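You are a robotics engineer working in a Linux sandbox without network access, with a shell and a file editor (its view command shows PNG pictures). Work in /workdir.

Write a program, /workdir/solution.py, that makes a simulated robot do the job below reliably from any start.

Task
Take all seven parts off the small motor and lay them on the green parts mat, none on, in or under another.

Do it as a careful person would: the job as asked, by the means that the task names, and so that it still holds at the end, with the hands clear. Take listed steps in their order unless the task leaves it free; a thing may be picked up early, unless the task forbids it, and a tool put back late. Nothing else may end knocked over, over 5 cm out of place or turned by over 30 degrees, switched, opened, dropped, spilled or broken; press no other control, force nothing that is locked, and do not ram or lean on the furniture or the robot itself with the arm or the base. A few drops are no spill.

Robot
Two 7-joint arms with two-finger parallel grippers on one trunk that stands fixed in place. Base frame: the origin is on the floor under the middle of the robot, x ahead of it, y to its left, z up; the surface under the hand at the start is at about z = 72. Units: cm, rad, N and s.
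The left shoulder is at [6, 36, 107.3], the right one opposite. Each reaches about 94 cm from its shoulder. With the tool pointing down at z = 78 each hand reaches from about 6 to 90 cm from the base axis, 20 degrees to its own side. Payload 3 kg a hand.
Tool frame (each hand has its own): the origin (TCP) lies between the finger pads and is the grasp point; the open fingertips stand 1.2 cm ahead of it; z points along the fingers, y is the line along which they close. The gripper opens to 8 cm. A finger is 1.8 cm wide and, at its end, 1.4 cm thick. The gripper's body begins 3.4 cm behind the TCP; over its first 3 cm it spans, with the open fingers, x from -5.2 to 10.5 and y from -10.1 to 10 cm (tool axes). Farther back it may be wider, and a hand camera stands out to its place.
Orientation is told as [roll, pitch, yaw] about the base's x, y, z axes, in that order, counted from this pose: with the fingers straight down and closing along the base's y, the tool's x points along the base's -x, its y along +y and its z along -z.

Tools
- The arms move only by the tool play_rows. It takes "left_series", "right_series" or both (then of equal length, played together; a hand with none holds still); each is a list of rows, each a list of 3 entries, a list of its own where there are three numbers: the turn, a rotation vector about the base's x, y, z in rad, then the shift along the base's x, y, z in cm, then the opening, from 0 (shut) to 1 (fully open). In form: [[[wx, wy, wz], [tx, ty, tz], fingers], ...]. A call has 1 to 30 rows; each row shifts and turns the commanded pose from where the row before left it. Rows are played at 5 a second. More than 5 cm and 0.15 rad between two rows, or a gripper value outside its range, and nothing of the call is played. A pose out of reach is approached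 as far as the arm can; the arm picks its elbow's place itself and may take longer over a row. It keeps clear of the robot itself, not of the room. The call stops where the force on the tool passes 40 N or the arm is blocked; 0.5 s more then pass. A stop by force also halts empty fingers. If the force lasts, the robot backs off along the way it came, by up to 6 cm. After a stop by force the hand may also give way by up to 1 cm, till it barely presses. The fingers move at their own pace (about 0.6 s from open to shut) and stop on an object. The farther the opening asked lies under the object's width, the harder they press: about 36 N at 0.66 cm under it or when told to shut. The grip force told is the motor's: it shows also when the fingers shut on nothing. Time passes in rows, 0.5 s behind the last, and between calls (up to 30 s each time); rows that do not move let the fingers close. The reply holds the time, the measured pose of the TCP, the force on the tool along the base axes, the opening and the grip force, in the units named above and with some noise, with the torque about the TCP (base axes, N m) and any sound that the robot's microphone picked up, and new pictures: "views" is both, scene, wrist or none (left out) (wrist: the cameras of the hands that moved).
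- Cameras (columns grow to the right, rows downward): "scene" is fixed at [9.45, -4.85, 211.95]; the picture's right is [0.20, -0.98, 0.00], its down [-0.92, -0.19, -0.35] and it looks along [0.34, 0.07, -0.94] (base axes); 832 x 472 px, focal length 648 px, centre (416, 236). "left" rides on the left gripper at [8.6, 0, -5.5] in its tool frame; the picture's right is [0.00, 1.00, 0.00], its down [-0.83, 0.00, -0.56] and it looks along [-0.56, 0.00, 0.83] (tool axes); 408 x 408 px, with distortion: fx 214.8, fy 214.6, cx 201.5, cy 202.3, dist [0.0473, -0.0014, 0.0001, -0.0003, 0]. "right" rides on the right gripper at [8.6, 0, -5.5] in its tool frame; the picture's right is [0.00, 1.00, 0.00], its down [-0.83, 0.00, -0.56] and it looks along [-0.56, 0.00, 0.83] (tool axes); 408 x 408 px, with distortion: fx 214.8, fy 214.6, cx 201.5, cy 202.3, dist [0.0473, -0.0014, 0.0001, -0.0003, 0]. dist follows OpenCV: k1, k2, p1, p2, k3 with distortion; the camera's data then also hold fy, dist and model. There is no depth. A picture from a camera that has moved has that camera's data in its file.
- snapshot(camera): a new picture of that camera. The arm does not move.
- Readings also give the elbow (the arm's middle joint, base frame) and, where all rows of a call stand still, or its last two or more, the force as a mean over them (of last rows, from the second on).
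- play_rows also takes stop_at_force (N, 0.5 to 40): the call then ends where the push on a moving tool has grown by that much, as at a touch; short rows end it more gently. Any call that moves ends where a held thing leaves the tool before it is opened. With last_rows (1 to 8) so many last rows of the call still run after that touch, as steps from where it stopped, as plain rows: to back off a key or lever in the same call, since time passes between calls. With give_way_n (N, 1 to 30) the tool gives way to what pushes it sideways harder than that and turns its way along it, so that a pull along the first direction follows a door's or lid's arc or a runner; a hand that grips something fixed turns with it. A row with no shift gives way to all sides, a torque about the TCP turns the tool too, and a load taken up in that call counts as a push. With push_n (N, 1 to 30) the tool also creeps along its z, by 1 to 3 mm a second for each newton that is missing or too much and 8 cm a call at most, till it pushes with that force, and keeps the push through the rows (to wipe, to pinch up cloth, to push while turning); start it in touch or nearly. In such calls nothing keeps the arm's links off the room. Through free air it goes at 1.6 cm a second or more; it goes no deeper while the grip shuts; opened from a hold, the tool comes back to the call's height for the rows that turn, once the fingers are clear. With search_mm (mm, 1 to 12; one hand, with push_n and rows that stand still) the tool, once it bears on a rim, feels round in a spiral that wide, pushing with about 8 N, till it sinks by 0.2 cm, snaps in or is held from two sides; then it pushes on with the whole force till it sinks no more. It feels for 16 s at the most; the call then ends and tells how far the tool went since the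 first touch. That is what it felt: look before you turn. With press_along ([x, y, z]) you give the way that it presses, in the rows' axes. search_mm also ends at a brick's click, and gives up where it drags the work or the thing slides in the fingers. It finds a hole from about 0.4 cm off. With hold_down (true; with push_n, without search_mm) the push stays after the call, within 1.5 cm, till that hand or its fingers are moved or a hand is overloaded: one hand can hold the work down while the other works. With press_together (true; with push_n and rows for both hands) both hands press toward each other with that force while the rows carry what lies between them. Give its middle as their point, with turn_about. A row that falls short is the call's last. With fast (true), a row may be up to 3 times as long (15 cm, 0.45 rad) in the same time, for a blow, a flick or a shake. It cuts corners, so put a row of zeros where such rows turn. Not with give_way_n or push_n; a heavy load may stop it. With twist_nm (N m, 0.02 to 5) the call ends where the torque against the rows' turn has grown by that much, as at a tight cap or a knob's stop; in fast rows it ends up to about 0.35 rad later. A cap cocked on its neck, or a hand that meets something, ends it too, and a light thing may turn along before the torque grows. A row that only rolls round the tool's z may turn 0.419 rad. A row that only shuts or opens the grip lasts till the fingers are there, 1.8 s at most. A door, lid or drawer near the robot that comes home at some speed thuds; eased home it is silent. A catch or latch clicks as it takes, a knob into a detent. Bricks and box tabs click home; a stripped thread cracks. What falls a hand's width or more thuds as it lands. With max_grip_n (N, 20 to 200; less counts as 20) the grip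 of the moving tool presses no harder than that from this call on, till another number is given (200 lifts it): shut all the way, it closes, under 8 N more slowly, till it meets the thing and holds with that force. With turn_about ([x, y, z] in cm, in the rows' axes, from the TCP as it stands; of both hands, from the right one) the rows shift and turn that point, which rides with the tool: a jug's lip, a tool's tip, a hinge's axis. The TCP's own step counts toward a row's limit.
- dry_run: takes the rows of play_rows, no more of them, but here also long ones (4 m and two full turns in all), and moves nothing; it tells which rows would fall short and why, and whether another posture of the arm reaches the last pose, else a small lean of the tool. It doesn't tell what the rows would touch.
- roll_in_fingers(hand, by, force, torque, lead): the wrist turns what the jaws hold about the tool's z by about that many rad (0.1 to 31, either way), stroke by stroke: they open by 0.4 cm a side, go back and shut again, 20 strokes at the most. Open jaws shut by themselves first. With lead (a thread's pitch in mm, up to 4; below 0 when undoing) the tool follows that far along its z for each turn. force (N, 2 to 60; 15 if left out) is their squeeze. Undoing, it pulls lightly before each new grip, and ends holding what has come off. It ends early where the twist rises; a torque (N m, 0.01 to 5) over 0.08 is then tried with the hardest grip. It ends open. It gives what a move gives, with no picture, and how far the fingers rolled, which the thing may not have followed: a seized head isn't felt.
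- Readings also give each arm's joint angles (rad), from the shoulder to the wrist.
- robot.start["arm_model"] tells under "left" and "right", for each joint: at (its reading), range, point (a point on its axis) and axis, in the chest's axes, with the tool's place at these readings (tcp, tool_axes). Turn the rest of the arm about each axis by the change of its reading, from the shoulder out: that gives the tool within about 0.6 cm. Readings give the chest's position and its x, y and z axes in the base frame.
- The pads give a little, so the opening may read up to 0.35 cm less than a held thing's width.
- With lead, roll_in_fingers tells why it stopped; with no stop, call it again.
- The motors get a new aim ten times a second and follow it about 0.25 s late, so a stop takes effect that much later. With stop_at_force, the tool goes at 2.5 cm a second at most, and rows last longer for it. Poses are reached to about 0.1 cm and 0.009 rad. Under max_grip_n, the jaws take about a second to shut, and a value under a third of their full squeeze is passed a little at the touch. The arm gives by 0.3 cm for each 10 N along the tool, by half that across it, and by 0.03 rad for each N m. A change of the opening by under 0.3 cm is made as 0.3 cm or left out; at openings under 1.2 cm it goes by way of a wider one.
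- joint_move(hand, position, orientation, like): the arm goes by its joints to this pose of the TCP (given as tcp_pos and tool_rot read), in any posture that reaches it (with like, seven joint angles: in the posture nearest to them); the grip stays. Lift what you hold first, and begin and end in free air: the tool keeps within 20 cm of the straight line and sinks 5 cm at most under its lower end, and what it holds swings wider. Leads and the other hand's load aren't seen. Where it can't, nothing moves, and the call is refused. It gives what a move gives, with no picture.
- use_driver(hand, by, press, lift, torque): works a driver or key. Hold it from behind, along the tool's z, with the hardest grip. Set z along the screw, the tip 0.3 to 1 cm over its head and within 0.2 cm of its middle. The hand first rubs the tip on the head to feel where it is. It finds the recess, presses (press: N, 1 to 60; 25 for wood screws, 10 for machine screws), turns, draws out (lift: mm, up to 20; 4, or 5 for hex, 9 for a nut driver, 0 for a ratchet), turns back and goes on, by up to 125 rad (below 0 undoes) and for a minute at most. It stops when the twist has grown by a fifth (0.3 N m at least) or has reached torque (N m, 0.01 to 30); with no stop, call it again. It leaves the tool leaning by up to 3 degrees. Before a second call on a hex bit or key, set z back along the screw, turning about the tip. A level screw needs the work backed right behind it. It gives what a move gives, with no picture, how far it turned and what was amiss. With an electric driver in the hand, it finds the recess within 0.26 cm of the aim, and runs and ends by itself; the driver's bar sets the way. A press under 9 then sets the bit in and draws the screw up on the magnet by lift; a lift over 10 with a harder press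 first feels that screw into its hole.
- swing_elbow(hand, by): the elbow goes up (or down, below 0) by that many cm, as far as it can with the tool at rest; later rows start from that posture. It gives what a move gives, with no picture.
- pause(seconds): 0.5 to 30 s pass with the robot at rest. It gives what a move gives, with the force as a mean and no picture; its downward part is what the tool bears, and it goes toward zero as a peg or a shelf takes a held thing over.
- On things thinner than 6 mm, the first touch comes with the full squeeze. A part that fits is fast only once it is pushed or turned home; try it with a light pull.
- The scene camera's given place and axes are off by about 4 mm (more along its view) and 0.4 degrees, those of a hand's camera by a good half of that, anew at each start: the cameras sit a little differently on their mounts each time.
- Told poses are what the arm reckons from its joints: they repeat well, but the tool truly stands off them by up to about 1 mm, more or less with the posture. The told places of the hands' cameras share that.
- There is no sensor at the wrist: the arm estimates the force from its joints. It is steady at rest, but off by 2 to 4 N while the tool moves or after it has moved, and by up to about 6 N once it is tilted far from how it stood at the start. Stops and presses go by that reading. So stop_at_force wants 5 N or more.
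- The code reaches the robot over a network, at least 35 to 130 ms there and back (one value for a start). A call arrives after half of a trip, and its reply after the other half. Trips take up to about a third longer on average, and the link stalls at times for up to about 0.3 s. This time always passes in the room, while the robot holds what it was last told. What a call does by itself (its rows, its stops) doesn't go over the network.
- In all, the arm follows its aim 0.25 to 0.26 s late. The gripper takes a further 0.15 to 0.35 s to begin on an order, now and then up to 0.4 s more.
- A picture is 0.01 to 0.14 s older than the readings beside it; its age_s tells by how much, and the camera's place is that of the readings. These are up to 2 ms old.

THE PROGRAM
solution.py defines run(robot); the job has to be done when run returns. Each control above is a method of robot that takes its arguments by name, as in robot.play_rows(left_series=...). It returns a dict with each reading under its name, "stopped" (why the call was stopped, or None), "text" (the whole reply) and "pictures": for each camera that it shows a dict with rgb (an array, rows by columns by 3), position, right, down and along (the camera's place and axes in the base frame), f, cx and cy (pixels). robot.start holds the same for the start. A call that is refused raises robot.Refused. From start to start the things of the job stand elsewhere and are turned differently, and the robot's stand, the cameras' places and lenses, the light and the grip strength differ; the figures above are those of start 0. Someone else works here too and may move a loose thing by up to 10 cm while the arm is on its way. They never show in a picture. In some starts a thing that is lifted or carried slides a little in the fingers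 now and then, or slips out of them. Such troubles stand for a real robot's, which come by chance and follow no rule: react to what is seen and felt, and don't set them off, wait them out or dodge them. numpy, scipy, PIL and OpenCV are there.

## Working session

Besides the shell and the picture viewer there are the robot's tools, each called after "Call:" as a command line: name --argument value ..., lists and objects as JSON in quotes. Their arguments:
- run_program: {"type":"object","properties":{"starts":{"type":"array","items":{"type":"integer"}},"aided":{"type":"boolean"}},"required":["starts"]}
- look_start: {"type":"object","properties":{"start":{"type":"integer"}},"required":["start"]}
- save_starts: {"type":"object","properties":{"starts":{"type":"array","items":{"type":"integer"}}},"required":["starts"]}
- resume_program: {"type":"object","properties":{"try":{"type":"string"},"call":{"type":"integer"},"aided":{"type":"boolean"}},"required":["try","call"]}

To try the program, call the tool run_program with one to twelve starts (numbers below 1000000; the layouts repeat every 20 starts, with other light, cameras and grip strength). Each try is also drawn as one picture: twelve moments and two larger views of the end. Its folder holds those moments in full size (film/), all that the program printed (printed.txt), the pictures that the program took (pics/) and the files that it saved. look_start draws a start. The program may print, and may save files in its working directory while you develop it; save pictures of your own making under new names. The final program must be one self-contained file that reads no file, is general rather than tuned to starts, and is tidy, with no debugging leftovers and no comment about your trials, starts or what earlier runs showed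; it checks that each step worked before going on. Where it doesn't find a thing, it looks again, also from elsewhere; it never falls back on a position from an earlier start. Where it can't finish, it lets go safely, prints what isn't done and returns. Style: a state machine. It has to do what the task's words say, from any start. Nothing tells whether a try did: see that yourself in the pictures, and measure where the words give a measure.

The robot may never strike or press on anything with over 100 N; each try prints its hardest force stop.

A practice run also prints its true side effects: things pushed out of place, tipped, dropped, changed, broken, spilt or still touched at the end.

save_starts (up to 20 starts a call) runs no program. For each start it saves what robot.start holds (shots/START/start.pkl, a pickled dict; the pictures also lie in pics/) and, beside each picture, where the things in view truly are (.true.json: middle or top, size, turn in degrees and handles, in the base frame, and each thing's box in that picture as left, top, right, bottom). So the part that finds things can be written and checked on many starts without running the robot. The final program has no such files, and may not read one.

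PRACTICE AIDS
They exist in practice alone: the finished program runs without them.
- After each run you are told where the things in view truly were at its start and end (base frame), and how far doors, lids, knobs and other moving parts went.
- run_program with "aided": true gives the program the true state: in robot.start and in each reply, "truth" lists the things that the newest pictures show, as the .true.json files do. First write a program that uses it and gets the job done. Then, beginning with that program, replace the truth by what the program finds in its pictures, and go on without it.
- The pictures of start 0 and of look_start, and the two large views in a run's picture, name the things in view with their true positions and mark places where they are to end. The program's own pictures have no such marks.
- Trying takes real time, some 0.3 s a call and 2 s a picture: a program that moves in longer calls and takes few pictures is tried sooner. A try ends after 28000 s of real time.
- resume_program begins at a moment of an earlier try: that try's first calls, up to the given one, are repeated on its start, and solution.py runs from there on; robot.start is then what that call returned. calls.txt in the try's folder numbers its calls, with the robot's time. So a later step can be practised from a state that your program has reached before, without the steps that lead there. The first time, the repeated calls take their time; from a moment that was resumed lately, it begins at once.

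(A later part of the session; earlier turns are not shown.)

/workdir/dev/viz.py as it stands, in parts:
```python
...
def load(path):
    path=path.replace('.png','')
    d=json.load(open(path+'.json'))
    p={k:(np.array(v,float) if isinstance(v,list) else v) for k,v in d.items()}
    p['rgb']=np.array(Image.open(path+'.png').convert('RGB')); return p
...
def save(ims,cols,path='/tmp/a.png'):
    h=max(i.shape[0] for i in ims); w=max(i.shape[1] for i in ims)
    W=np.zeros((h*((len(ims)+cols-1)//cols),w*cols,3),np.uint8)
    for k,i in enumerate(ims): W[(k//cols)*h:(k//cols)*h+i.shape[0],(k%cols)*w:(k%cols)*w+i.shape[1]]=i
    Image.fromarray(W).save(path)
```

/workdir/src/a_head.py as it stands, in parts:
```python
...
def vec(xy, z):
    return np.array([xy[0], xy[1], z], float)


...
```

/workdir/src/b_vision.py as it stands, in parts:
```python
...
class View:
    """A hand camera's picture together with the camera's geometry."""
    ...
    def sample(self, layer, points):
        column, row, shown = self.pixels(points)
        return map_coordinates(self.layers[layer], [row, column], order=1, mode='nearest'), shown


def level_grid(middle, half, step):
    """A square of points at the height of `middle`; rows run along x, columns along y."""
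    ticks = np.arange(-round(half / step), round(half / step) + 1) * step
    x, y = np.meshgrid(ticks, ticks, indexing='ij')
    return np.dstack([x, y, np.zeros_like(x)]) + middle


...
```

```bash
cd /workdir; ls; ls src dev runs; cat src/a_head.py; cat src/b_vision.py
```

```text
dev
pics
runs
shots
solution.py
src
start0
dev:
e1.py
e10.py
e11.py
e12.py
e13.py
e14.py
e15.py
e16.py
e17.py
e2.py
e3.py
e4.py
e5.py
e6.py
e7.py
e8.py
e9.py
hs.py
last.sh
lg.sh
lib0.py
lib1.py
lib2.py
mont.py
t1.py
t2.py
viz.py

runs:
002_start0
003_start0
004_start0
005_start0
005_start1
005_start2
006_start2
007_start2
008_start2
008_start8
009_start2
009_start8
010_start8
011_start8
012_start8
013_start8
014_start8
015_start8
016_start2
016_start8
016_start9
017_start8
018_start8
019_start8

src:
a_head.py
b_vision.py
"""Take the seven parts off the small motor and lay them apart on the green mat."""
import itertools
import math

import cv2
import numpy as np
from scipy.ndimage import map_coordinates
from scipy.optimize import least_squares
from scipy.spatial.transform import Rotation

PI = math.pi
UP = np.array([0.0, 0.0, 1.0])

TABLE = 72.0
MAT_TOP = TABLE + 0.4
BLOCK_TOP = TABLE + 8.0
HOLE_PITCH = 3.2


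def vec(xy, z):
    return np.array([xy[0], xy[1], z], float)


def heading(angle):
    return np.array([math.cos(angle), math.sin(angle), 0.0])


def wrap(angle, period=2 * PI):
    return (angle + period / 2) % period - period / 2


def spin(rotvec):
    return Rotation.from_rotvec(rotvec).as_matrix()


class Pose:
    """A place and three axes (the columns of `axes`) in the base frame."""

    def __init__(self, place, axes):
        self.place, self.axes = np.array(place, float), axes

    @classmethod
    def level(cls, place, yaw):
        return cls(place, spin(yaw * UP))

    def points(self, local):
        return self.place + np.asarray(local, float) @ self.axes.T

    def local(self, points):
        return (points - self.place) @ self.axes

    @property
    def yaw(self):
        return math.atan2(self.axes[1, 0], self.axes[0, 0])

    @property
    def tilt(self):
        return math.acos(np.clip(self.axes[2, 2], -1, 1))


# ---------------------------------------------------------------- vision

class View:
    """A hand camera's picture together with the camera's geometry."""

    FINGER_ROWS = 0.645  # the fingers show below this share of the picture's height

    def __init__(self, picture, offset=(0.0, 0.0, 0.0)):
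        self.axes = np.array([picture['right'], picture['down'], picture['along']], float).T
        self.place = np.array(picture['position'], float) + self.axes @ offset
        self.lens = np.array([[picture['f'], 0, picture['cx']],
                              [0, picture.get('fy', picture['f']), picture['cy']], [0, 0, 1]], float)
        self.dist = np.array(picture.get('dist', np.zeros(5)), float)
        rgb = cv2.GaussianBlur(np.asarray(picture['rgb'], np.float32), (0, 0), 0.7) + 8
        red, green, blue = cv2.split(rgb)
        self.layers = {'light': np.log(red),
                       'copper': np.clip((red - blue) / (red + blue), 0.22, 0.45),
                       'green': (green - np.maximum(red, blue)) / green,
                       'blue': (blue - red) / (blue + red)}

    def pixels(self, points):
        """Column and row of each point, and whether the picture shows it."""
        local = (points - self.place) @ self.axes
        x, y = (local[..., i] / np.maximum(local[..., 2], 0.1) for i in (0, 1))
        k1, k2, p1, p2, k3 = self.dist
        r2 = np.minimum(x * x + y * y, 4)
        gain = 1 + r2 * (k1 + r2 * (k2 + r2 * k3))
        column = self.lens[0, 0] * (x * gain + 2 * p1 * x * y + p2 * (r2 + 2 * x * x)) + self.lens[0, 2]
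        row = self.lens[1, 1] * (y * gain + 2 * p2 * x * y + p1 * (r2 + 2 * y * y)) + self.lens[1, 2]
        height, width = self.layers['light'].shape
        shown = (column >= 0) & (column <= width - 1) & (row >= 0) & (row <= height * self.FINGER_ROWS)
        return column, row, shown

    def sample(self, layer, points):
        column, row, shown = self.pixels(points)
        return map_coordinates(self.layers[layer], [row, column], order=1, mode='nearest'), shown


def level_grid(middle, half, step):
    """A square of points at the height of `middle`; rows run along x, columns along y."""
    ticks = np.arange(-round(half / step), round(half / step) + 1) * step
    x, y = np.meshgrid(ticks, ticks, indexing='ij')
    return np.dstack([x, y, np.zeros_like(x)]) + middle


def box(a, b, half_a, half_b, radius=0.0):
    """Signed distance from a rounded box about the origin."""
    da, db = abs(a) - half_a + radius, abs(b) - half_b + radius
    return np.hypot(np.maximum(da, 0), np.maximum(db, 0)) + np.minimum(np.maximum(da, db), 0) - radius


def holes(a, b, radius=0.47):
    return np.hypot(abs(a) - HOLE_PITCH, abs(b) - HOLE_PITCH) - radius


def draw_housing(a, b, hole=0.47):
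    bright = np.minimum(holes(a, b, hole), box(a, b, 3.38, 2.3, 0.5))
    return bright, (box(a, b, 4.25, 4.25, 0.6) < 0) & (box(a, b, 2.1, 1.75) > 0)


def draw_bolted_housing(a, b):
    return draw_housing(a, b, 0.85)


def draw_head(a, b):
    caps = 1.05 - np.hypot(abs(a) - 1.5, b)
    return np.minimum(holes(a, b), np.maximum(box(a, b, 3.1, 2.2, 0.5), caps)), box(a, b, 4.2, 4.2, 0.6) < 0


def draw_gasket(a, b):
    outline = np.minimum(box(a, b, 4.4, 4.4, 0.9), box(a + 5.2, b, 2.0, 1.3, 0.3))
    return np.minimum.reduce([-outline, np.hypot(a, b) - 2.4, holes(a, b)]), outline < 0.9


class Face:
    """The look of one flat face. `draw` tells how far inside the bright area a point is, and if it counts."""

    STEP = 0.2

    def __init__(self, draw, half, layer='light', period=PI):
        self.draw, self.half, self.layer, self.period = draw, half, layer, period
        grid = level_grid(np.zeros(3), half, self.STEP)
        shade, counts = self.shade(grid)
        self.points, self.values = grid[counts], standardised(shade[counts])

    def shade(self, points):
        bright, counts = self.draw(points[..., 0], points[..., 1])
        return np.clip(0.5 + bright / 0.35, 0, 1).astype(np.float32), counts

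    def search(self, view, middle, reach):
        """The level pose at the height of `middle` that matches the picture best, and its score."""
        step = 1.5 * self.STEP
        grid = level_grid(middle, reach + self.half, step)
        image, shown = view.sample(self.layer, grid)
        patch = level_grid(np.zeros(3), self.half, step)
        best = (-1.0, None)
        for yaw in np.arange(0, self.period, PI / 18):
            shade, counts = self.shade(patch @ spin(yaw * UP))
            mask = counts.astype(np.float32)
            score = cv2.matchTemplate(image, shade, cv2.TM_CCOEFF_NORMED, mask=mask)
            seen = cv2.matchTemplate(shown.astype(np.float32), mask, cv2.TM_CCORR) / mask.sum()
            score = np.where(np.isfinite(score) & (score < 1) & (seen > 0.95), score, -1)
            i, j = np.unravel_index(score.argmax(), score.shape)
            if score[i, j] > best[0]:
                best = (score[i, j], Pose.level(grid[i + len(patch) // 2, j + len(patch) // 2], yaw))
        return best

    def misfit(self, view, pose):
        return standardised(view.sample(self.layer, pose.points(self.points))[0]) - self.values

    def score(self, view, pose):
        """Correlation of the picture with the face at this pose."""
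        return 1 - np.mean(self.misfit(view, pose) ** 2) / 2

    def fit(self, views, pose, level):
        """Refine a pose in all the views together; a level pose stays level."""
        def moved(change):
            turn = change[3] * UP if level else change[3:]
            return Pose(pose.place + change[:3], spin(turn / 4) @ pose.axes)

        def misfits(change):
            return np.concatenate([self.misfit(view, moved(change - 1)) for view in views])

        solved = least_squares(misfits, np.ones(4 if level else 6), diff_step=0.02, xtol=1e-3, max_nfev=25)
        pose = moved(solved.x - 1)
        return np.mean([self.score(view, pose) for view in views]), pose


def standardised(values):
    return (values - values.mean()) / (values.std() + 1e-4)


BOLTED_FACE = Face(draw_bolted_housing, 4.4)
HOUSING_FACE = Face(draw_housing, 4.4)
HEAD_FACE = Face(draw_head, 4.4)
GASKET_FACE = Face(draw_gasket, 8.0, 'copper', 2 * PI)
```

```bash
cd /workdir; cat dev/lib2.py; cat dev/e15.py; cat dev/viz.py; cat dev/lg.sh; cat dev/mont.py
```

```text
import math, time, pickle
import numpy as np, cv2
from scipy.spatial.transform import Rotation as Rot
R0=np.diag([-1.,1.,-1.])
LOG=open('log.txt','w',buffering=1)
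def log(*a): print(*a,file=LOG)
def ori(roll=0,pitch=0,yaw=0):
    return Rot.from_euler('xyz',[roll,pitch,yaw]).as_matrix()@R0
def look_pose(target,dist,yaw,pitch):
    R=ori(0,pitch,yaw)
    al=R@np.array([-.5626,0,.8267]); cam=np.array(target)-dist*al
    return cam-R@np.array([8.6,0,-5.5])
Z3=[0.,0.,0.]
class Arm:
    def __init__(s,bot,side):
        s.bot=bot; s.side=side; s.sign=1 if side=='left' else -1; s.grip=min(1.,s.w/8) if s.bot.last[side+'_grasp_force']<5 else 0.; s.sync()
    def az(s,p): return math.atan2(p[1]-36*s.sign,p[0]-6)
    def sync(s):
        s.cp=s.p; s.ca=np.array(s.bot.last[s.side+'_tool_rot'],float)
        g=s.az(s.p)+s.sign*s.q[6]
        s.ca[2]+=2*math.pi*round((g-s.ca[2])/(2*math.pi))
    @property
    def p(s): return np.array(s.bot.last[s.side+'_tcp_pos'],float)
    @property
    def R(s): return ori(*s.bot.last[s.side+'_tool_rot'])
    @property
    def w(s): return s.bot.last[s.side+'_gripper_width']
    @property
    def F(s): return np.array(s.bot.last[s.side+'_ft_force'])
    @property
    def T(s): return np.array(s.bot.last[s.side+'_torque'])
    @property
    def q(s): return np.array(s.bot.last[s.side+'_joint angles'])
    def leg(s,p=None,yaw=None,pitch=None,grip=None,step=3.,turn=.14,roll=0.):
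        p=s.cp if p is None else np.array(p,float)
        a=np.array([roll,s.ca[1] if pitch is None else pitch,s.ca[2] if yaw is None else yaw])
        if grip is not None: s.grip=grip
        d=p-s.cp; da=a-s.ca
        if np.linalg.norm(d)<1e-9 and np.abs(da[:2]).max()<1e-9 and np.abs(a[:2]).max()<1e-6: turn=.41
        n=max(1,math.ceil(np.linalg.norm(d)/step),math.ceil(np.linalg.norm(da)/turn))
        Rs=[ori(*(s.ca+da*i/n)) for i in range(n+1)]
        s.cp=p.copy(); s.ca=a
        return [[list(Rot.from_matrix(Rs[i+1]@Rs[i].T).as_rotvec()),list(d/n),s.grip] for i in range(n)]
    def play(s,rows,**k):
        for i in range(0,len(rows),30):
            r=s.bot.call('play_rows',**{s.side+'_series':rows[i:i+30]},**k)
            if r['stopped']: s.sync(); return r
        if np.linalg.norm(s.p-s.cp)>.8: log('SHORT',s.p-s.cp); s.sync()
        return r
    def go(s,p=None,yaw=None,pitch=None,grip=None,step=3.,turn=.14,**k):
        return s.play(s.leg(p,yaw,pitch,grip,step,turn),**k)
    def by(s,d,**k): return s.go(s.cp+np.array(d,float),**k)
    def hold(s,g): s.grip=g; return [[Z3,Z3,g]]
    def set(s,g,n=1,**k): return s.play(s.hold(g)*n,**k)
    def snap(s): return s.bot.call('snapshot',camera=s.side)['pictures'][s.side]
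    def say(s,tag=''):
        log(f"[{s.bot.n}] t={s.bot.last['time_s']:.0f} {tag} p={np.round(s.p,2)} e={np.round(s.p-s.cp,2)} a={np.round(s.ca[1:],2)} w={s.w} g={s.bot.last[s.side+'_grasp_force']} F={s.F} T={s.T} q3,7={s.q[[2,6]]}"+(f" STOP={s.bot.stopped[:90]}" if s.bot.stopped else ''))
class Bot:
    def __init__(s,robot):
        s.robot=robot; s.last=dict(robot.start); s.n=0; s.stopped=None; s.h=''
        if 'left_tcp_pos' not in s.last: s.call('pause',seconds=.5)
        s.L=Arm(s,'left'); s.Rt=Arm(s,'right'); s.truth={}
        s.note(robot.start)
    def note(s,r):
        t=r.get('truth')
        if t:
            t=t['things'] if isinstance(t,dict) else t
            new={}
            for o in t: new.setdefault(o['name'],[]).append(o)
            if not hasattr(s,'truth'): s.truth={}
            s.truth.update(new)
    def call(s,name,**k):
        r=getattr(s.robot,name)(**k); s.n+=1
        s.last.update(r); s.stopped=r.get('stopped'); s.note(r)
        h=head(r)
        if h and h!=s.h: log('      >>',h); s.h=h
        return r
    def st(s,*names):
        for n in names: log('    ',n,[(o.get('centre',o.get('top')),o['yaw'],o.get('tilt')) for o in s.truth.get(n,[])])
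def head(r):
    return ' | '.join(l for l in r['text'].split('\n') if not l.startswith(('left','right','chest','time_s','taken','stopped')))
_play=Arm.play
def play(s,rows,**k):
    r=_play(s,rows,**k)
    if s.bot.verbose or s.bot.stopped: s.say('')
    return r
Arm.play=play
Bot.verbose=True
PI=math.pi
STROKE=math.radians(240)
def qs(b,A,tag): log('   ',tag,'q',np.round(A.q,2).tolist(),'elbow',b.last[A.side+'_elbow'])
def posture(b):
    L=b.L
    if abs(L.q[2])>.35:
        qs(b,L,'before')
        b.call('swing_elbow',hand='left',by=15); qs(b,L,'swung')
        if abs(L.q[2])>.35:
            q=L.q.copy(); az=L.az(L.p); q[0]=-az; q[2]=0; q[4]=0; q[6]=L.ca[2]-az
            try: b.call('joint_move',hand='left',position=list(L.cp),orientation=b.last['left_tool_rot'],like=list(q))
            except b.robot.Refused as e: log('refused',e)
            qs(b,L,'moved')
        L.sync()
def unscrew(b,B):
    L=b.L
    top=L.az(B)-.785+STROKE/2
    a=math.pi/3*round((top-STROKE)/(math.pi/3))
    L.go([B[0],B[1],97],pitch=0,grip=.32)
    L.go(yaw=a); posture(b)
    L.go([B[0],B[1],91],yaw=a)
    L.go([B[0],B[1],89.3],step=.5,stop_at_force=8); L.say('on head')
    b.verbose=False
    for k in range(14):
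        L.play(L.hold(0.)+L.leg(yaw=a+STROKE)+L.leg(L.cp+[0,0,.45])+L.hold(0.),max_grip_n=50)
        if L.p[2]-L.cp[2]>-.12 and not b.stopped: break
        L.play(L.leg([B[0],B[1],89.3+.083*(k+1)])+L.hold(.32)+L.leg(yaw=a))
    b.verbose=True
    L.say(f'stroke {k}')
    L.play(L.leg([B[0],B[1],90.15])+L.hold(.36)+L.leg(yaw=-PI)+L.leg([B[0],B[1],89.35],step=.4),views='wrist')
    b.st('black head bolt')
def survey(b,mat,*names):
    L=b.L; P=mat+[0,6]; 
    L.go([L.cp[0],L.cp[1],max(L.cp[2],L.cp[2]+4)]); L.go([P[0]-3,P[1],101],pitch=.3,views='both'); b.st(*names)
def lost(b): return b.stopped and 'left the tool' in b.stopped or b.L.w<.3
def pair(b,C,z):
    L=b.L
    y0=L.az(C)-.785
    L.go([C[0],C[1],z+10],pitch=0,grip=1); L.go(yaw=y0+PI/2,views='wrist'); L.go(yaw=y0-PI/2,views='wrist')
def run(robot):
    b=Bot(robot); L=b.L; Rr=b.Rt
    M=np.array(b.truth['finned head'][0]['centre'][:2]); mat=np.array(b.truth['green parts mat'][0]['top'][:2])
    Rr.go([58,Rr.cp[1],124]); Rr.go([58,max(-36,mat[1]-18),126],0,0); qs(b,Rr,'parked')
    L.go([M[0],M[1],108],views='both'); L.go([mat[0]-3,mat[1]+6,104],yaw=0,pitch=.3,views='wrist')
    L.go([M[0],M[1],104],pitch=0)
    pair(b,M,88)
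    for k,d in enumerate([(-3.2,-3.2),(3.2,-3.2),(-3.2,3.2),(3.2,3.2)]):
        log('=== bolt',k)
        B=M+d
        unscrew(b,B)
        L.set(0)
        L.by([0,0,1.5],step=.4,stop_at_force=8)
        L.by([0,0,9.5],step=2,views='wrist'); b.st('black head bolt')
        if not lost(b):
            C=mat+[1+2.85*k,-12+2.85*k]; psi=L.az(C); u=np.array([math.cos(psi),math.sin(psi)]); P=C-4.2*u
            posture(b)
            L.play(L.leg([B[0],M[1]-14,99],step=4)+L.leg([*(P+2.8*u),82],psi-PI,.785,step=4),views='wrist'); b.st('black head bolt'); qs(b,L,'tilt')
            if not lost(b):
                L.go([*(P+2.8*u),79.4],step=1)
                rows=[]
                for th in np.linspace(.785,.12,8)[1:]:
                    rows+=L.leg([*(P+(2.8+6.3-8.9*math.cos(th))*u),73.2+8.9*math.sin(th)])
                L.play(rows,views='wrist'); b.st('black head bolt')
                if not lost(b): L.go([*P,73.5],step=.25,stop_at_force=8,views='wrist'); b.st('black head bolt')
        L.set(.35)
        survey(b,mat,'black head bolt')
        L.go([M[0],M[1],100],pitch=0)
    log('=== housing')
    N='short cam housing'
    pair(b,M,87.8); C=np.array(b.truth[N][0]['centre'][:2]); b.st(N); posture(b)
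    L.go(yaw=-PI/2); L.go([C[0]-3.85,C[1],90],grip=.26)
    L.go([C[0]-3.85,C[1],86.9],step=.6,stop_at_force=7)
    L.set(0); L.by([0,0,3],step=1)
    P=mat+[-9.5-3.85,-3]
    if not lost(b):
        L.play(L.leg([C[0]-3.85,M[1]-15,89.9],step=4)+L.leg([P[0],mat[1]+8,78],step=4)+L.leg([P[0],P[1],76.5]))
        if not lost(b): L.go([P[0],P[1],74],step=.3,stop_at_force=8)
    L.set(.26); survey(b,mat,N)
    L.go([M[0],M[1],100],pitch=0)
    log('=== head')
    N='finned head'
    pair(b,M,84.6); C=np.array(b.truth[N][0]['centre'][:2]); b.st(N,'short cam housing'); posture(b)
    if b.truth['short cam housing'][0]['centre'][2]>80: return
    G=C+[.05,3.45]
    L.go(yaw=-PI); L.go([*G,87.5],pitch=.6,grip=.35,views='wrist'); qs(b,L,'head')
    L.go([*G,84.5],step=.2,stop_at_force=6)
    L.set(0,views='wrist'); L.by([0,0,2.5],step=1)
    P=mat+[7,11+3.3]
    if not lost(b):
        z=L.cp[2]
        L.play(L.leg([P[0],P[1]+3,z],step=4)+L.leg([P[0],P[1],79.5],step=3))
        if not lost(b): L.go([P[0],P[1],76.8],step=.3,stop_at_force=10)
    L.set(.35); survey(b,mat,N)
    L.go([M[0],M[1],100],pitch=0)
    log('=== gasket')
    N='copper head gasket'
    pair(b,M,80.2); C=np.array(b.truth[N][0]['centre'][:2])+[1.4,0]; b.st(N,'finned head'); posture(b)
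    if b.truth['finned head'][0]['centre'][2]>80: return
    G=C+[-6.4,0]
    L.go(yaw=0); L.go([*G,82.5],grip=.48)
    L.go([*G,80.8],step=.3,stop_at_force=6)
    L.set(0,max_grip_n=20); L.by([0,0,2],step=1)
    P=mat+[-7.5-6.4,11.5]
    if not lost(b):
        z=L.cp[2]
        L.play(L.leg([P[0],P[1]+3,z],step=4)+L.leg([P[0],P[1],75.5],step=3))
        if not lost(b): L.go([P[0],P[1],73.3],step=.3,stop_at_force=6)
    L.set(.48); survey(b,mat,N,'finned head','short cam housing','black head bolt')
    L.go([M[0],M[1],105],pitch=0)
import json, numpy as np, cv2
from PIL import Image
def load(path):
    path=path.replace('.png','')
    d=json.load(open(path+'.json'))
    p={k:(np.array(v,float) if isinstance(v,list) else v) for k,v in d.items()}
    p['rgb']=np.array(Image.open(path+'.png').convert('RGB')); return p
def project(pic,P):
    P=np.asarray(P,float); d=P-pic['position']
    z=d@pic['along']; z=np.where(z>1e-3,z,1e-3)
    x=d@pic['right']/z; y=d@pic['down']/z
    if 'dist' in pic:
        k1,k2,p1,p2,k3=pic['dist']; r2=np.minimum(x*x+y*y,4); s=1+k1*r2+k2*r2**2+k3*r2**3
        x,y=x*s+2*p1*x*y+p2*(r2+2*x*x),y*s+p1*(r2+2*y*y)+2*p2*x*y
    return np.stack([pic['f']*x+pic['cx'],pic.get('fy',pic['f'])*y+pic['cy']],-1)
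def plane(pic,o,u,v,half,res=50,grid=1,gain=1.0):
    # picture of plane through o: right=u, up=v
    if np.isscalar(half): half=(half,half)
    nx,ny=int(2*half[0]*res),int(2*half[1]*res)
    a,b=np.meshgrid((np.arange(nx)+.5)/res-half[0],half[1]-(np.arange(ny)+.5)/res)
    P=np.array(o,float)+a[...,None]*np.array(u,float)+b[...,None]*np.array(v,float)
    uv=project(pic,P).astype(np.float32)
    im=cv2.remap(pic['rgb'],uv[...,0],uv[...,1],cv2.INTER_CUBIC)
    im=np.clip(255*(im/255.)**(1/gain),0,255).astype(np.uint8)
    if grid:
        ov=im.copy()
        for k in range(-int(half[0]),int(half[0])+1,grid):
            x=int((k+half[0])*res); cv2.line(ov,(x,0),(x,ny),(0,255,255) if k else (255,255,0),1)
        for k in range(-int(half[1]),int(half[1])+1,grid):
            y=int((half[1]-k)*res); cv2.line(ov,(0,y),(nx,y),(0,255,255) if k else (255,255,0),1)
        im=cv2.addWeighted(im,.7,ov,.3,0)
        for k in range(-int(half[0]),int(half[0])+1,grid):
            cv2.putText(im,str(k),(int((k+half[0])*res)+2,12),0,.4,(255,255,0),1)
        for k in range(-int(half[1]),int(half[1])+1,grid):
            cv2.putText(im,str(k),(2,int((half[1]-k)*res)-2),0,.4,(255,255,0),1)
    return im
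def top(pic,c,half,**k): return plane(pic,c,[0,-1,0],[1,0,0],half,**k)
def save(ims,cols,path='/tmp/a.png'):
    h=max(i.shape[0] for i in ims); w=max(i.shape[1] for i in ims)
    W=np.zeros((h*((len(ims)+cols-1)//cols),w*cols,3),np.uint8)
    for k,i in enumerate(ims): W[(k//cols)*h:(k//cols)*h+i.shape[0],(k%cols)*w:(k%cols)*w+i.shape[1]]=i
    Image.fromarray(W).save(path)
#!/bin/bash
sed 's/ e=\[[^]]*\]//; s/ T=\[[^]]*\]//; s/stopped in row/row/; s/ (left hand)//' $1 | cut -c1-${2:-200}
import sys
from PIL import Image, ImageDraw
# usage: mont.py out cols scale files...
out,cols,sc=sys.argv[1],int(sys.argv[2]),float(sys.argv[3]); fs=sys.argv[4:]
ims=[Image.open(f).convert('RGB') for f in fs]
w=int(max(i.width for i in ims)*sc); h=int(max(i.height for i in ims)*sc)
W=Image.new('RGB',(w*cols,h*((len(ims)+cols-1)//cols)))
for k,(i,f) in enumerate(zip(ims,fs)):
    i=i.resize((int(i.width*sc),int(i.height*sc)),Image.LANCZOS)
    ImageDraw.Draw(i).text((3,3),'/'.join(f.split('/')[-3::2]),fill=(255,255,0))
    W.paste(i,((k%cols)*w,(k//cols)*h))
W.save(out)
```

View /workdir/start0/pics/000_scene.png

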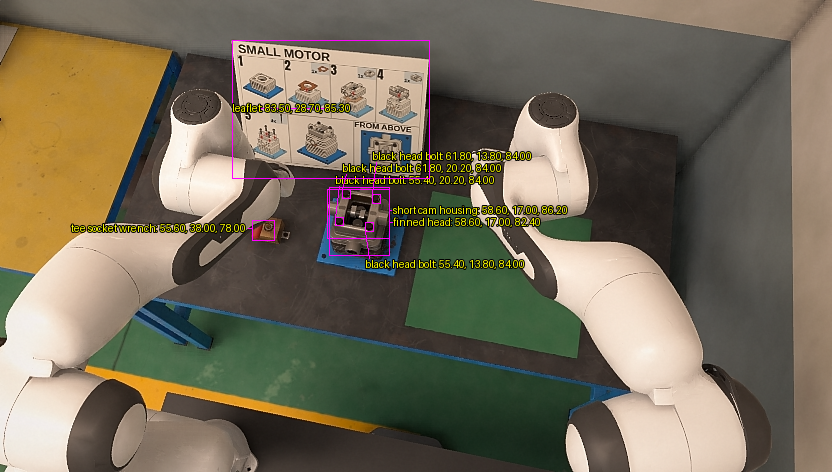

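```bash
cd /workdir; ls runs/016_start8 runs/016_start8/pics | head -150; cat dev/t2.py; cat dev/hs.py; cat dev/e17.py
```

```text
runs/016_start8:
calls.txt
film
film.png
log.txt
pics
printed.txt
solution.py

runs/016_start8/pics:
000_left.json
000_left.png
000_right.json
000_right.png
000_scene.json
000_scene.png
003_left.json
003_left.png
003_scene.json
003_scene.png
004_left.json
004_left.png
008_left.json
008_left.png
009_left.json
009_left.png
046_left.json
046_left.png
050_left.json
050_left.png
051_left.json
051_left.png
054_left.json
054_left.png
055_left.json
055_left.png
059_left.json
059_left.png
059_scene.json
059_scene.png
123_left.json
123_left.png
124_left.json
124_left.png
127_left.json
127_left.png
128_left.json
128_left.png
131_left.json
131_left.png
132_left.json
132_left.png
135_left.json
135_left.png
135_scene.json
135_scene.png
190_left.json
190_left.png
191_left.json
191_left.png
194_left.json
194_left.png
195_left.json
195_left.png
197_left.json
197_left.png
198_left.json
198_left.png
201_left.json
201_left.png
201_scene.json
201_scene.png
251_left.json
251_left.png
253_left.json
253_left.png
256_left.json
256_left.png
257_left.json
257_left.png
259_left.json
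259_left.png
260_left.json
260_left.png
263_left.json
263_left.png
263_scene.json
263_scene.png
266_left.json
266_left.png
267_left.json
267_left.png
279_left.json
279_left.png
279_scene.json
279_scene.png
282_left.json
282_left.png
283_left.json
283_left.png
285_left.json
285_left.png
287_left.json
287_left.png
292_left.json
292_left.png
292_scene.json
292_scene.png
295_left.json
295_left.png
296_left.json
296_left.png
306_left.json
306_left.png
306_scene.json
306_scene.png
import sys,glob,time,json; sys.path.insert(0,'/workdir/dev')
from viz import load,save
exec(open('/workdir/src/a_head.py').read()+open('/workdir/src/b_vision.py').read())
np.set_printoptions(precision=2,suppress=True)
def truth(s):
    t={}
    for f in glob.glob(f'shots/{s}/pics/*.true.json'):
        d=json.load(open(f)); d=d['things'] if isinstance(d,dict) else d
        for o in d: t[o['name']]=o
    return np.array(t['finned head']['centre'][:2]),np.array(t['green parts mat']['top'][:2])
ims=[]
for s in range(20):
    M,mat=truth(s)
    line=f'{s:2d} '
    for c in ('left','right'):
        p=load(f'shots/{s}/pics/000_{c}'); v=View(p)
        for nm,pt,h in (('mat',vec(mat,72.4),14),('tab',vec(mat+[0,-27],72),5),('tab',vec(M+[-3,13],72),2)):
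            g,sh=v.sample('green',level_grid(pt,h,.5))
            if sh.sum()>30: line+=f' {c[0]}{nm} {np.percentile(g[sh],[2,98])}'
        if c=='left':
            t=time.time(); sc,po=BOLTED_FACE.search(v,vec(v.place,87.8)+[10,0,0],28)
            sc2,po=BOLTED_FACE.fit([v],po,True)
            line+=f' motor {sc:.2f} {sc2:.2f} {po.place-vec(M,87.8)} cam {v.place-vec(M,87.8)}'
    print(line)
def housing(b,M,mat):
    L=b.L
    L.go(yaw=-math.pi/2); L.go([M[0]-3.85,M[1],90],grip=.22)
    L.go([M[0]-3.85,M[1],87.0],step=.6)
    L.set(0); L.by([0,0,1.5],step=.5); L.by([0,0,3])
    P=mat+[-9-3.85,0]
    L.go([P[0],P[1],91.5]); L.go([P[0],P[1],76]); L.go([P[0],P[1],74],step=.25,stop_at_force=7)
    L.set(.22); L.by([0,0,5],step=2); L.go([P[0],P[1],93])
PI=math.pi
def lost(b): return b.stopped and 'left the tool' in b.stopped or b.L.w<.3
def run(robot):
    b=Bot(robot); L=b.L; Rr=b.Rt
    M=np.array([58.6,12.]); mat=np.array([56.6,-20.5])
    N='short cam housing'
    for i in range(26):
        L.snap(); o=b.truth[N][0]; C=np.array(o['centre'][:2]); z=o['centre'][2]; a=math.radians((o['yaw']+180)%180-180)
        off,g,dz=[(3.85,.26,-.15),(0,.47,.1)][i%2]
        log('===',i,off,o['centre'],o['yaw'],o['tilt'])
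        if o['tilt']>5 and o['tilt']<175: break
        G=C+off*np.array([math.sin(a),-math.cos(a)])
        L.sync(); L.go([*G,z+4],a,0,grip=g); L.go([*G,z+dz],step=.6,stop_at_force=10)
        if b.stopped: L.say('hit')
        L.set(0,views='wrist' if i<2 else 'none'); t0=b.last['time_s']; z0=L.p[2]
        P=mat+[-6-off,6]
        path=[[*G,78],[*G,80],[P[0],P[1]+4,80],[P[0],P[1]-6,80],[*P,80],[P[0],P[1]+4,80],[P[0],P[1]-6,80],[*P,80],[*P,76.5]] if z<80 else [[*G,z+4],[P[0],P[1]+5,z+4],[*P,76.5]]
        s=f'{z0}'
        for p in path:
            L.go(p,-PI/2 if p[2]<77 else None)
            if lost(b): log(s,'LOST at',b.last['time_s']-t0); L.say(); break
            s+=f" | {L.w} {L.T[1]}"
        else:
            L.go([*P,73.5],step=.3,stop_at_force=8); log(s,'down',L.p[2])
        L.set(g); L.by([0,0,10])
```

```bash
cd /workdir; P=runs/016_start8/pics; python dev/mont.py /tmp/a.png 3 1.3 $P/004_left.png $P/263_left.png $P/279_left.png $P/292_left.png $P/306_left.png $P/295_left.png; cat runs/016_start8/calls.txt | head -20; ls runs/016_start2/pics runs/016_start9/pics | tr '\n' ' '
```

```text
1 1.6 s play_rows
2 3.1 s play_rows
3 4.7 s play_rows
4 7.3 s play_rows
5 9.7 s play_rows
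6 10.7 s play_rows
7 11.5 s play_rows
8 13.7 s play_rows
9 15.1 s play_rows
10 15.9 s play_rows
11 16.8 s swing_elbow
12 18.3 s joint_move
13 19.3 s play_rows
14 20.6 s play_rows
15 24.6 s play_rows
16 28.1 s play_rows
17 31.9 s play_rows
18 35.2 s play_rows
19 39.0 s play_rows
20 42.4 s play_rows
runs/016_start2/pics: 000_left.json 000_left.png 000_right.json 000_right.png 000_scene.json 000_scene.png 003_left.json 003_left.png 003_scene.json 003_scene.png 004_left.json 004_left.png 008_left.json 008_left.png 009_left.json 009_left.png 044_left.json 044_left.png 048_left.json 048_left.png 049_left.json 049_left.png 052_left.json 052_left.png 053_left.json 053_left.png 057_left.json 057_left.png 057_scene.json 057_scene.png 116_left.json 116_left.png 117_left.json 117_left.png 120_left.json 120_left.png 121_left.json 121_left.png 124_left.json 124_left.png 125_left.json 125_left.png 128_left.json 128_left.png 128_scene.json 128_scene.png 135_left.json 135_left.png 139_left.json 139_left.png 142_left.json 142_left.png 142_scene.json 142_scene.png 170_left.json 170_left.png 174_left.json 174_left.png 175_left.json 175_left.png 177_left.json 177_left.png 178_left.json 178_left.png 181_left.json 181_left.png 181_scene.json 181_scene.png 184_left.json 184_left.png 185_left.json 185_left.png 195_left.json 195_left.png 195_scene.json 195_scene.png 198_left.json 198_left.png 199_left.json 199_left.png  runs/016_start9/pics: 000_left.json 000_left.png 000_right.json 000_right.png 000_scene.json 000_scene.png 003_left.json 003_left.png 003_scene.json 003_scene.png 004_left.json 004_left.png 008_left.json 008_left.png 009_left.json 009_left.png 044_left.json 044_left.png 048_left.json 048_left.png 049_left.json 049_left.png 052_left.json 052_left.png 053_left.json 053_left.png 057_left.json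 057_left.png 057_scene.json 057_scene.png 095_left.json 095_left.png 099_left.json 099_left.png 100_left.json 100_left.png 102_left.json 102_left.png 103_left.json 103_left.png 107_left.json 107_left.png 107_scene.json 107_scene.png 164_left.json 164_left.png 165_left.json 165_left.png 168_left.json 168_left.png 169_left.json 169_left.png 171_left.json 171_left.png 172_left.json 172_left.png 176_left.json 176_left.png 176_scene.json 176_scene.png 183_left.json 183_left.png 186_left.json 186_left.png 189_left.json 189_left.png 189_scene.json 189_scene.png 192_left.json 192_left.png 193_left.json 193_left.png 201_left.json 201_left.png 201_scene.json 201_scene.png 204_left.json 204_left.png 205_left.json 205_left.png 
```

View /tmp/a.png

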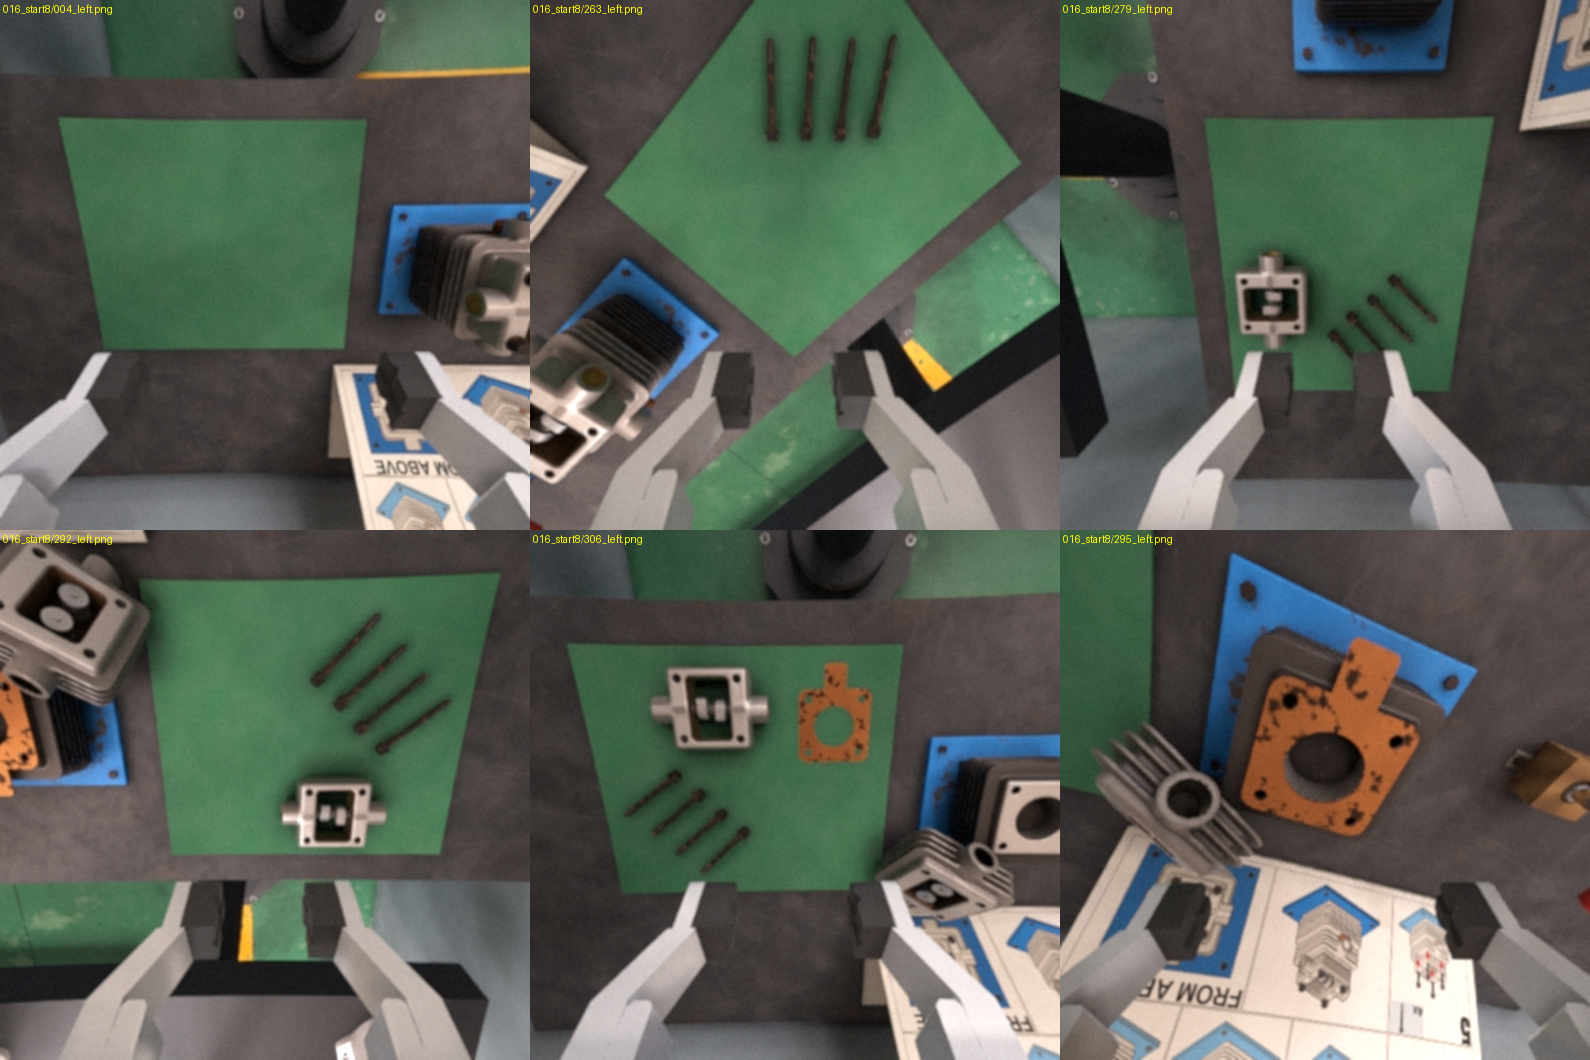

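```bash
cd /workdir; cat > dev/t3.py <<'EOF'
import sys,glob,time,json,pickle; sys.path.insert(0,'/workdir/dev')
from viz import load,save
exec(open('/workdir/src/a_head.py').read()+open('/workdir/src/b_vision.py').read())
ims=[]
for f,mat in [('016_start8/pics/263_left',(56.6,-20.5)),('016_start8/pics/306_left',(56.6,-20.5)),('016_start2/pics/195_left',(46.6,-10.5)),('016_start9/pics/201_left',(41.6,-15.5))]:
    p=load('runs/'+f); v=View(p)
    rgb=cv2.GaussianBlur(p['rgb'].astype(np.float32),(0,0),.7); r,g,b=cv2.split(rgb)
    v.layers['ex']=g-np.maximum(r,b)
    G=level_grid(vec(mat,72.4),24,.15)
    a,sh=v.sample('green',G); e,_=v.sample('ex',G)
    med=np.median(e[a>.1])
    for im in (a/np.median(a[a>.1]),e/med):
        im=np.clip(im,0,1.2)/1.2*255*sh
        ims.append(cv2.applyColorMap(im.astype(np.uint8),cv2.COLORMAP_JET)[::-1,::-1,::-1])
save(ims,4)
s=pickle.load(open('shots/0/start.pkl','rb'))
for k in ('left','right'):
    m=s['arm_model'][k]; print(k,{kk:vv for kk,vv in m.items()} if isinstance(m,dict) else m)
print(s.keys())
EOF
python dev/t3.py
```

```text
left {'at': [0.01117, -0.19984, -0.00384, 2.39145, -0.00087, 0.94789, 0.0082], 'range': [[-2.86234, 2.86234], [-1.72788, 1.72788], [-2.86234, 2.86234], [0.10472, 3.03687], [-2.86234, 2.86234], [-0.57596, 3.12414], [-3.64774, 2.07694]], 'point': [[6.0, 36.0, 0.0], [6.0, 36.0, 0.0], [-0.27, 36.07, 30.97], [7.81, 36.01, 32.61], [43.85, 35.73, 16.98], [43.85, 35.73, 16.98], [52.67, 35.66, 6.3]], 'axis': [[0.0, 0.0, -1.0], [0.0112, 0.9999, 0.0], [0.1985, -0.0022, -0.9801], [0.0075, 1.0, -0.0008], [-0.8134, 0.0065, 0.5817], [0.008, 1.0, 0.0], [-0.0021, 0.0001, 1.0]], 'slides': [False, False, False, False, False, False, False], 'tcp': [52.69, 35.66, -3.7], 'tool_axes': [[-1.0, -0.0002, -0.0021], [-0.0002, 1.0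, -0.0001], [0.0021, -0.0001, -1.0]]}
right {'at': [0.29426, 0.1775, 0.07505, 1.92737, -0.01536, 1.03742, 0.37682], 'range': [[-2.86234, 2.86234], [-1.72788, 1.72788], [-2.86234, 2.86234], [0.10472, 3.03687], [-2.86234, 2.86234], [-0.57596, 3.12414], [-3.64774, 2.07694]], 'point': [[6.0, -36.0, 0.0], [6.0, -36.0, 0.0], [11.34, -34.38, 31.1], [18.91, -31.44, 29.65], [53.61, -17.88, 17.23], [53.61, -17.88, 17.23], [61.8, -14.65, 6.53]], 'axis': [[0.0, 0.0, 1.0], [-0.29, 0.957, 0.0], [0.1689, 0.0512, 0.9843], [-0.3599, 0.9329, 0.0132], [0.8009, 0.3162, -0.5085], [-0.3672, 0.9302, 0.0001], [-0.0002, 0.0, -1.0]], 'slides': [False, False, False, False, False, False, False], 'tcp': [61.79, -14.65, -3.47], 'tool_axes': [[-1.0, 0.0008, 0.0002], [0.0008, 1.0, 0.0], [-0.0002, 0.0, -1.0]]}
dict_keys(['stopped', 'text', 'time_s', 'left_tcp_pos', 'left_tool_rot', 'left_ft_force', 'left_torque', 'left_gripper_width', 'left_grasp_force', 'left_joint angles', 'left_elbow', 'right_tcp_pos', 'right_tool_rot', 'right_ft_force', 'right_torque', 'right_gripper_width', 'right_grasp_force', 'right_joint angles', 'right_elbow', 'chest position', 'chest axes', 'pictures', 'arm_model'])
```

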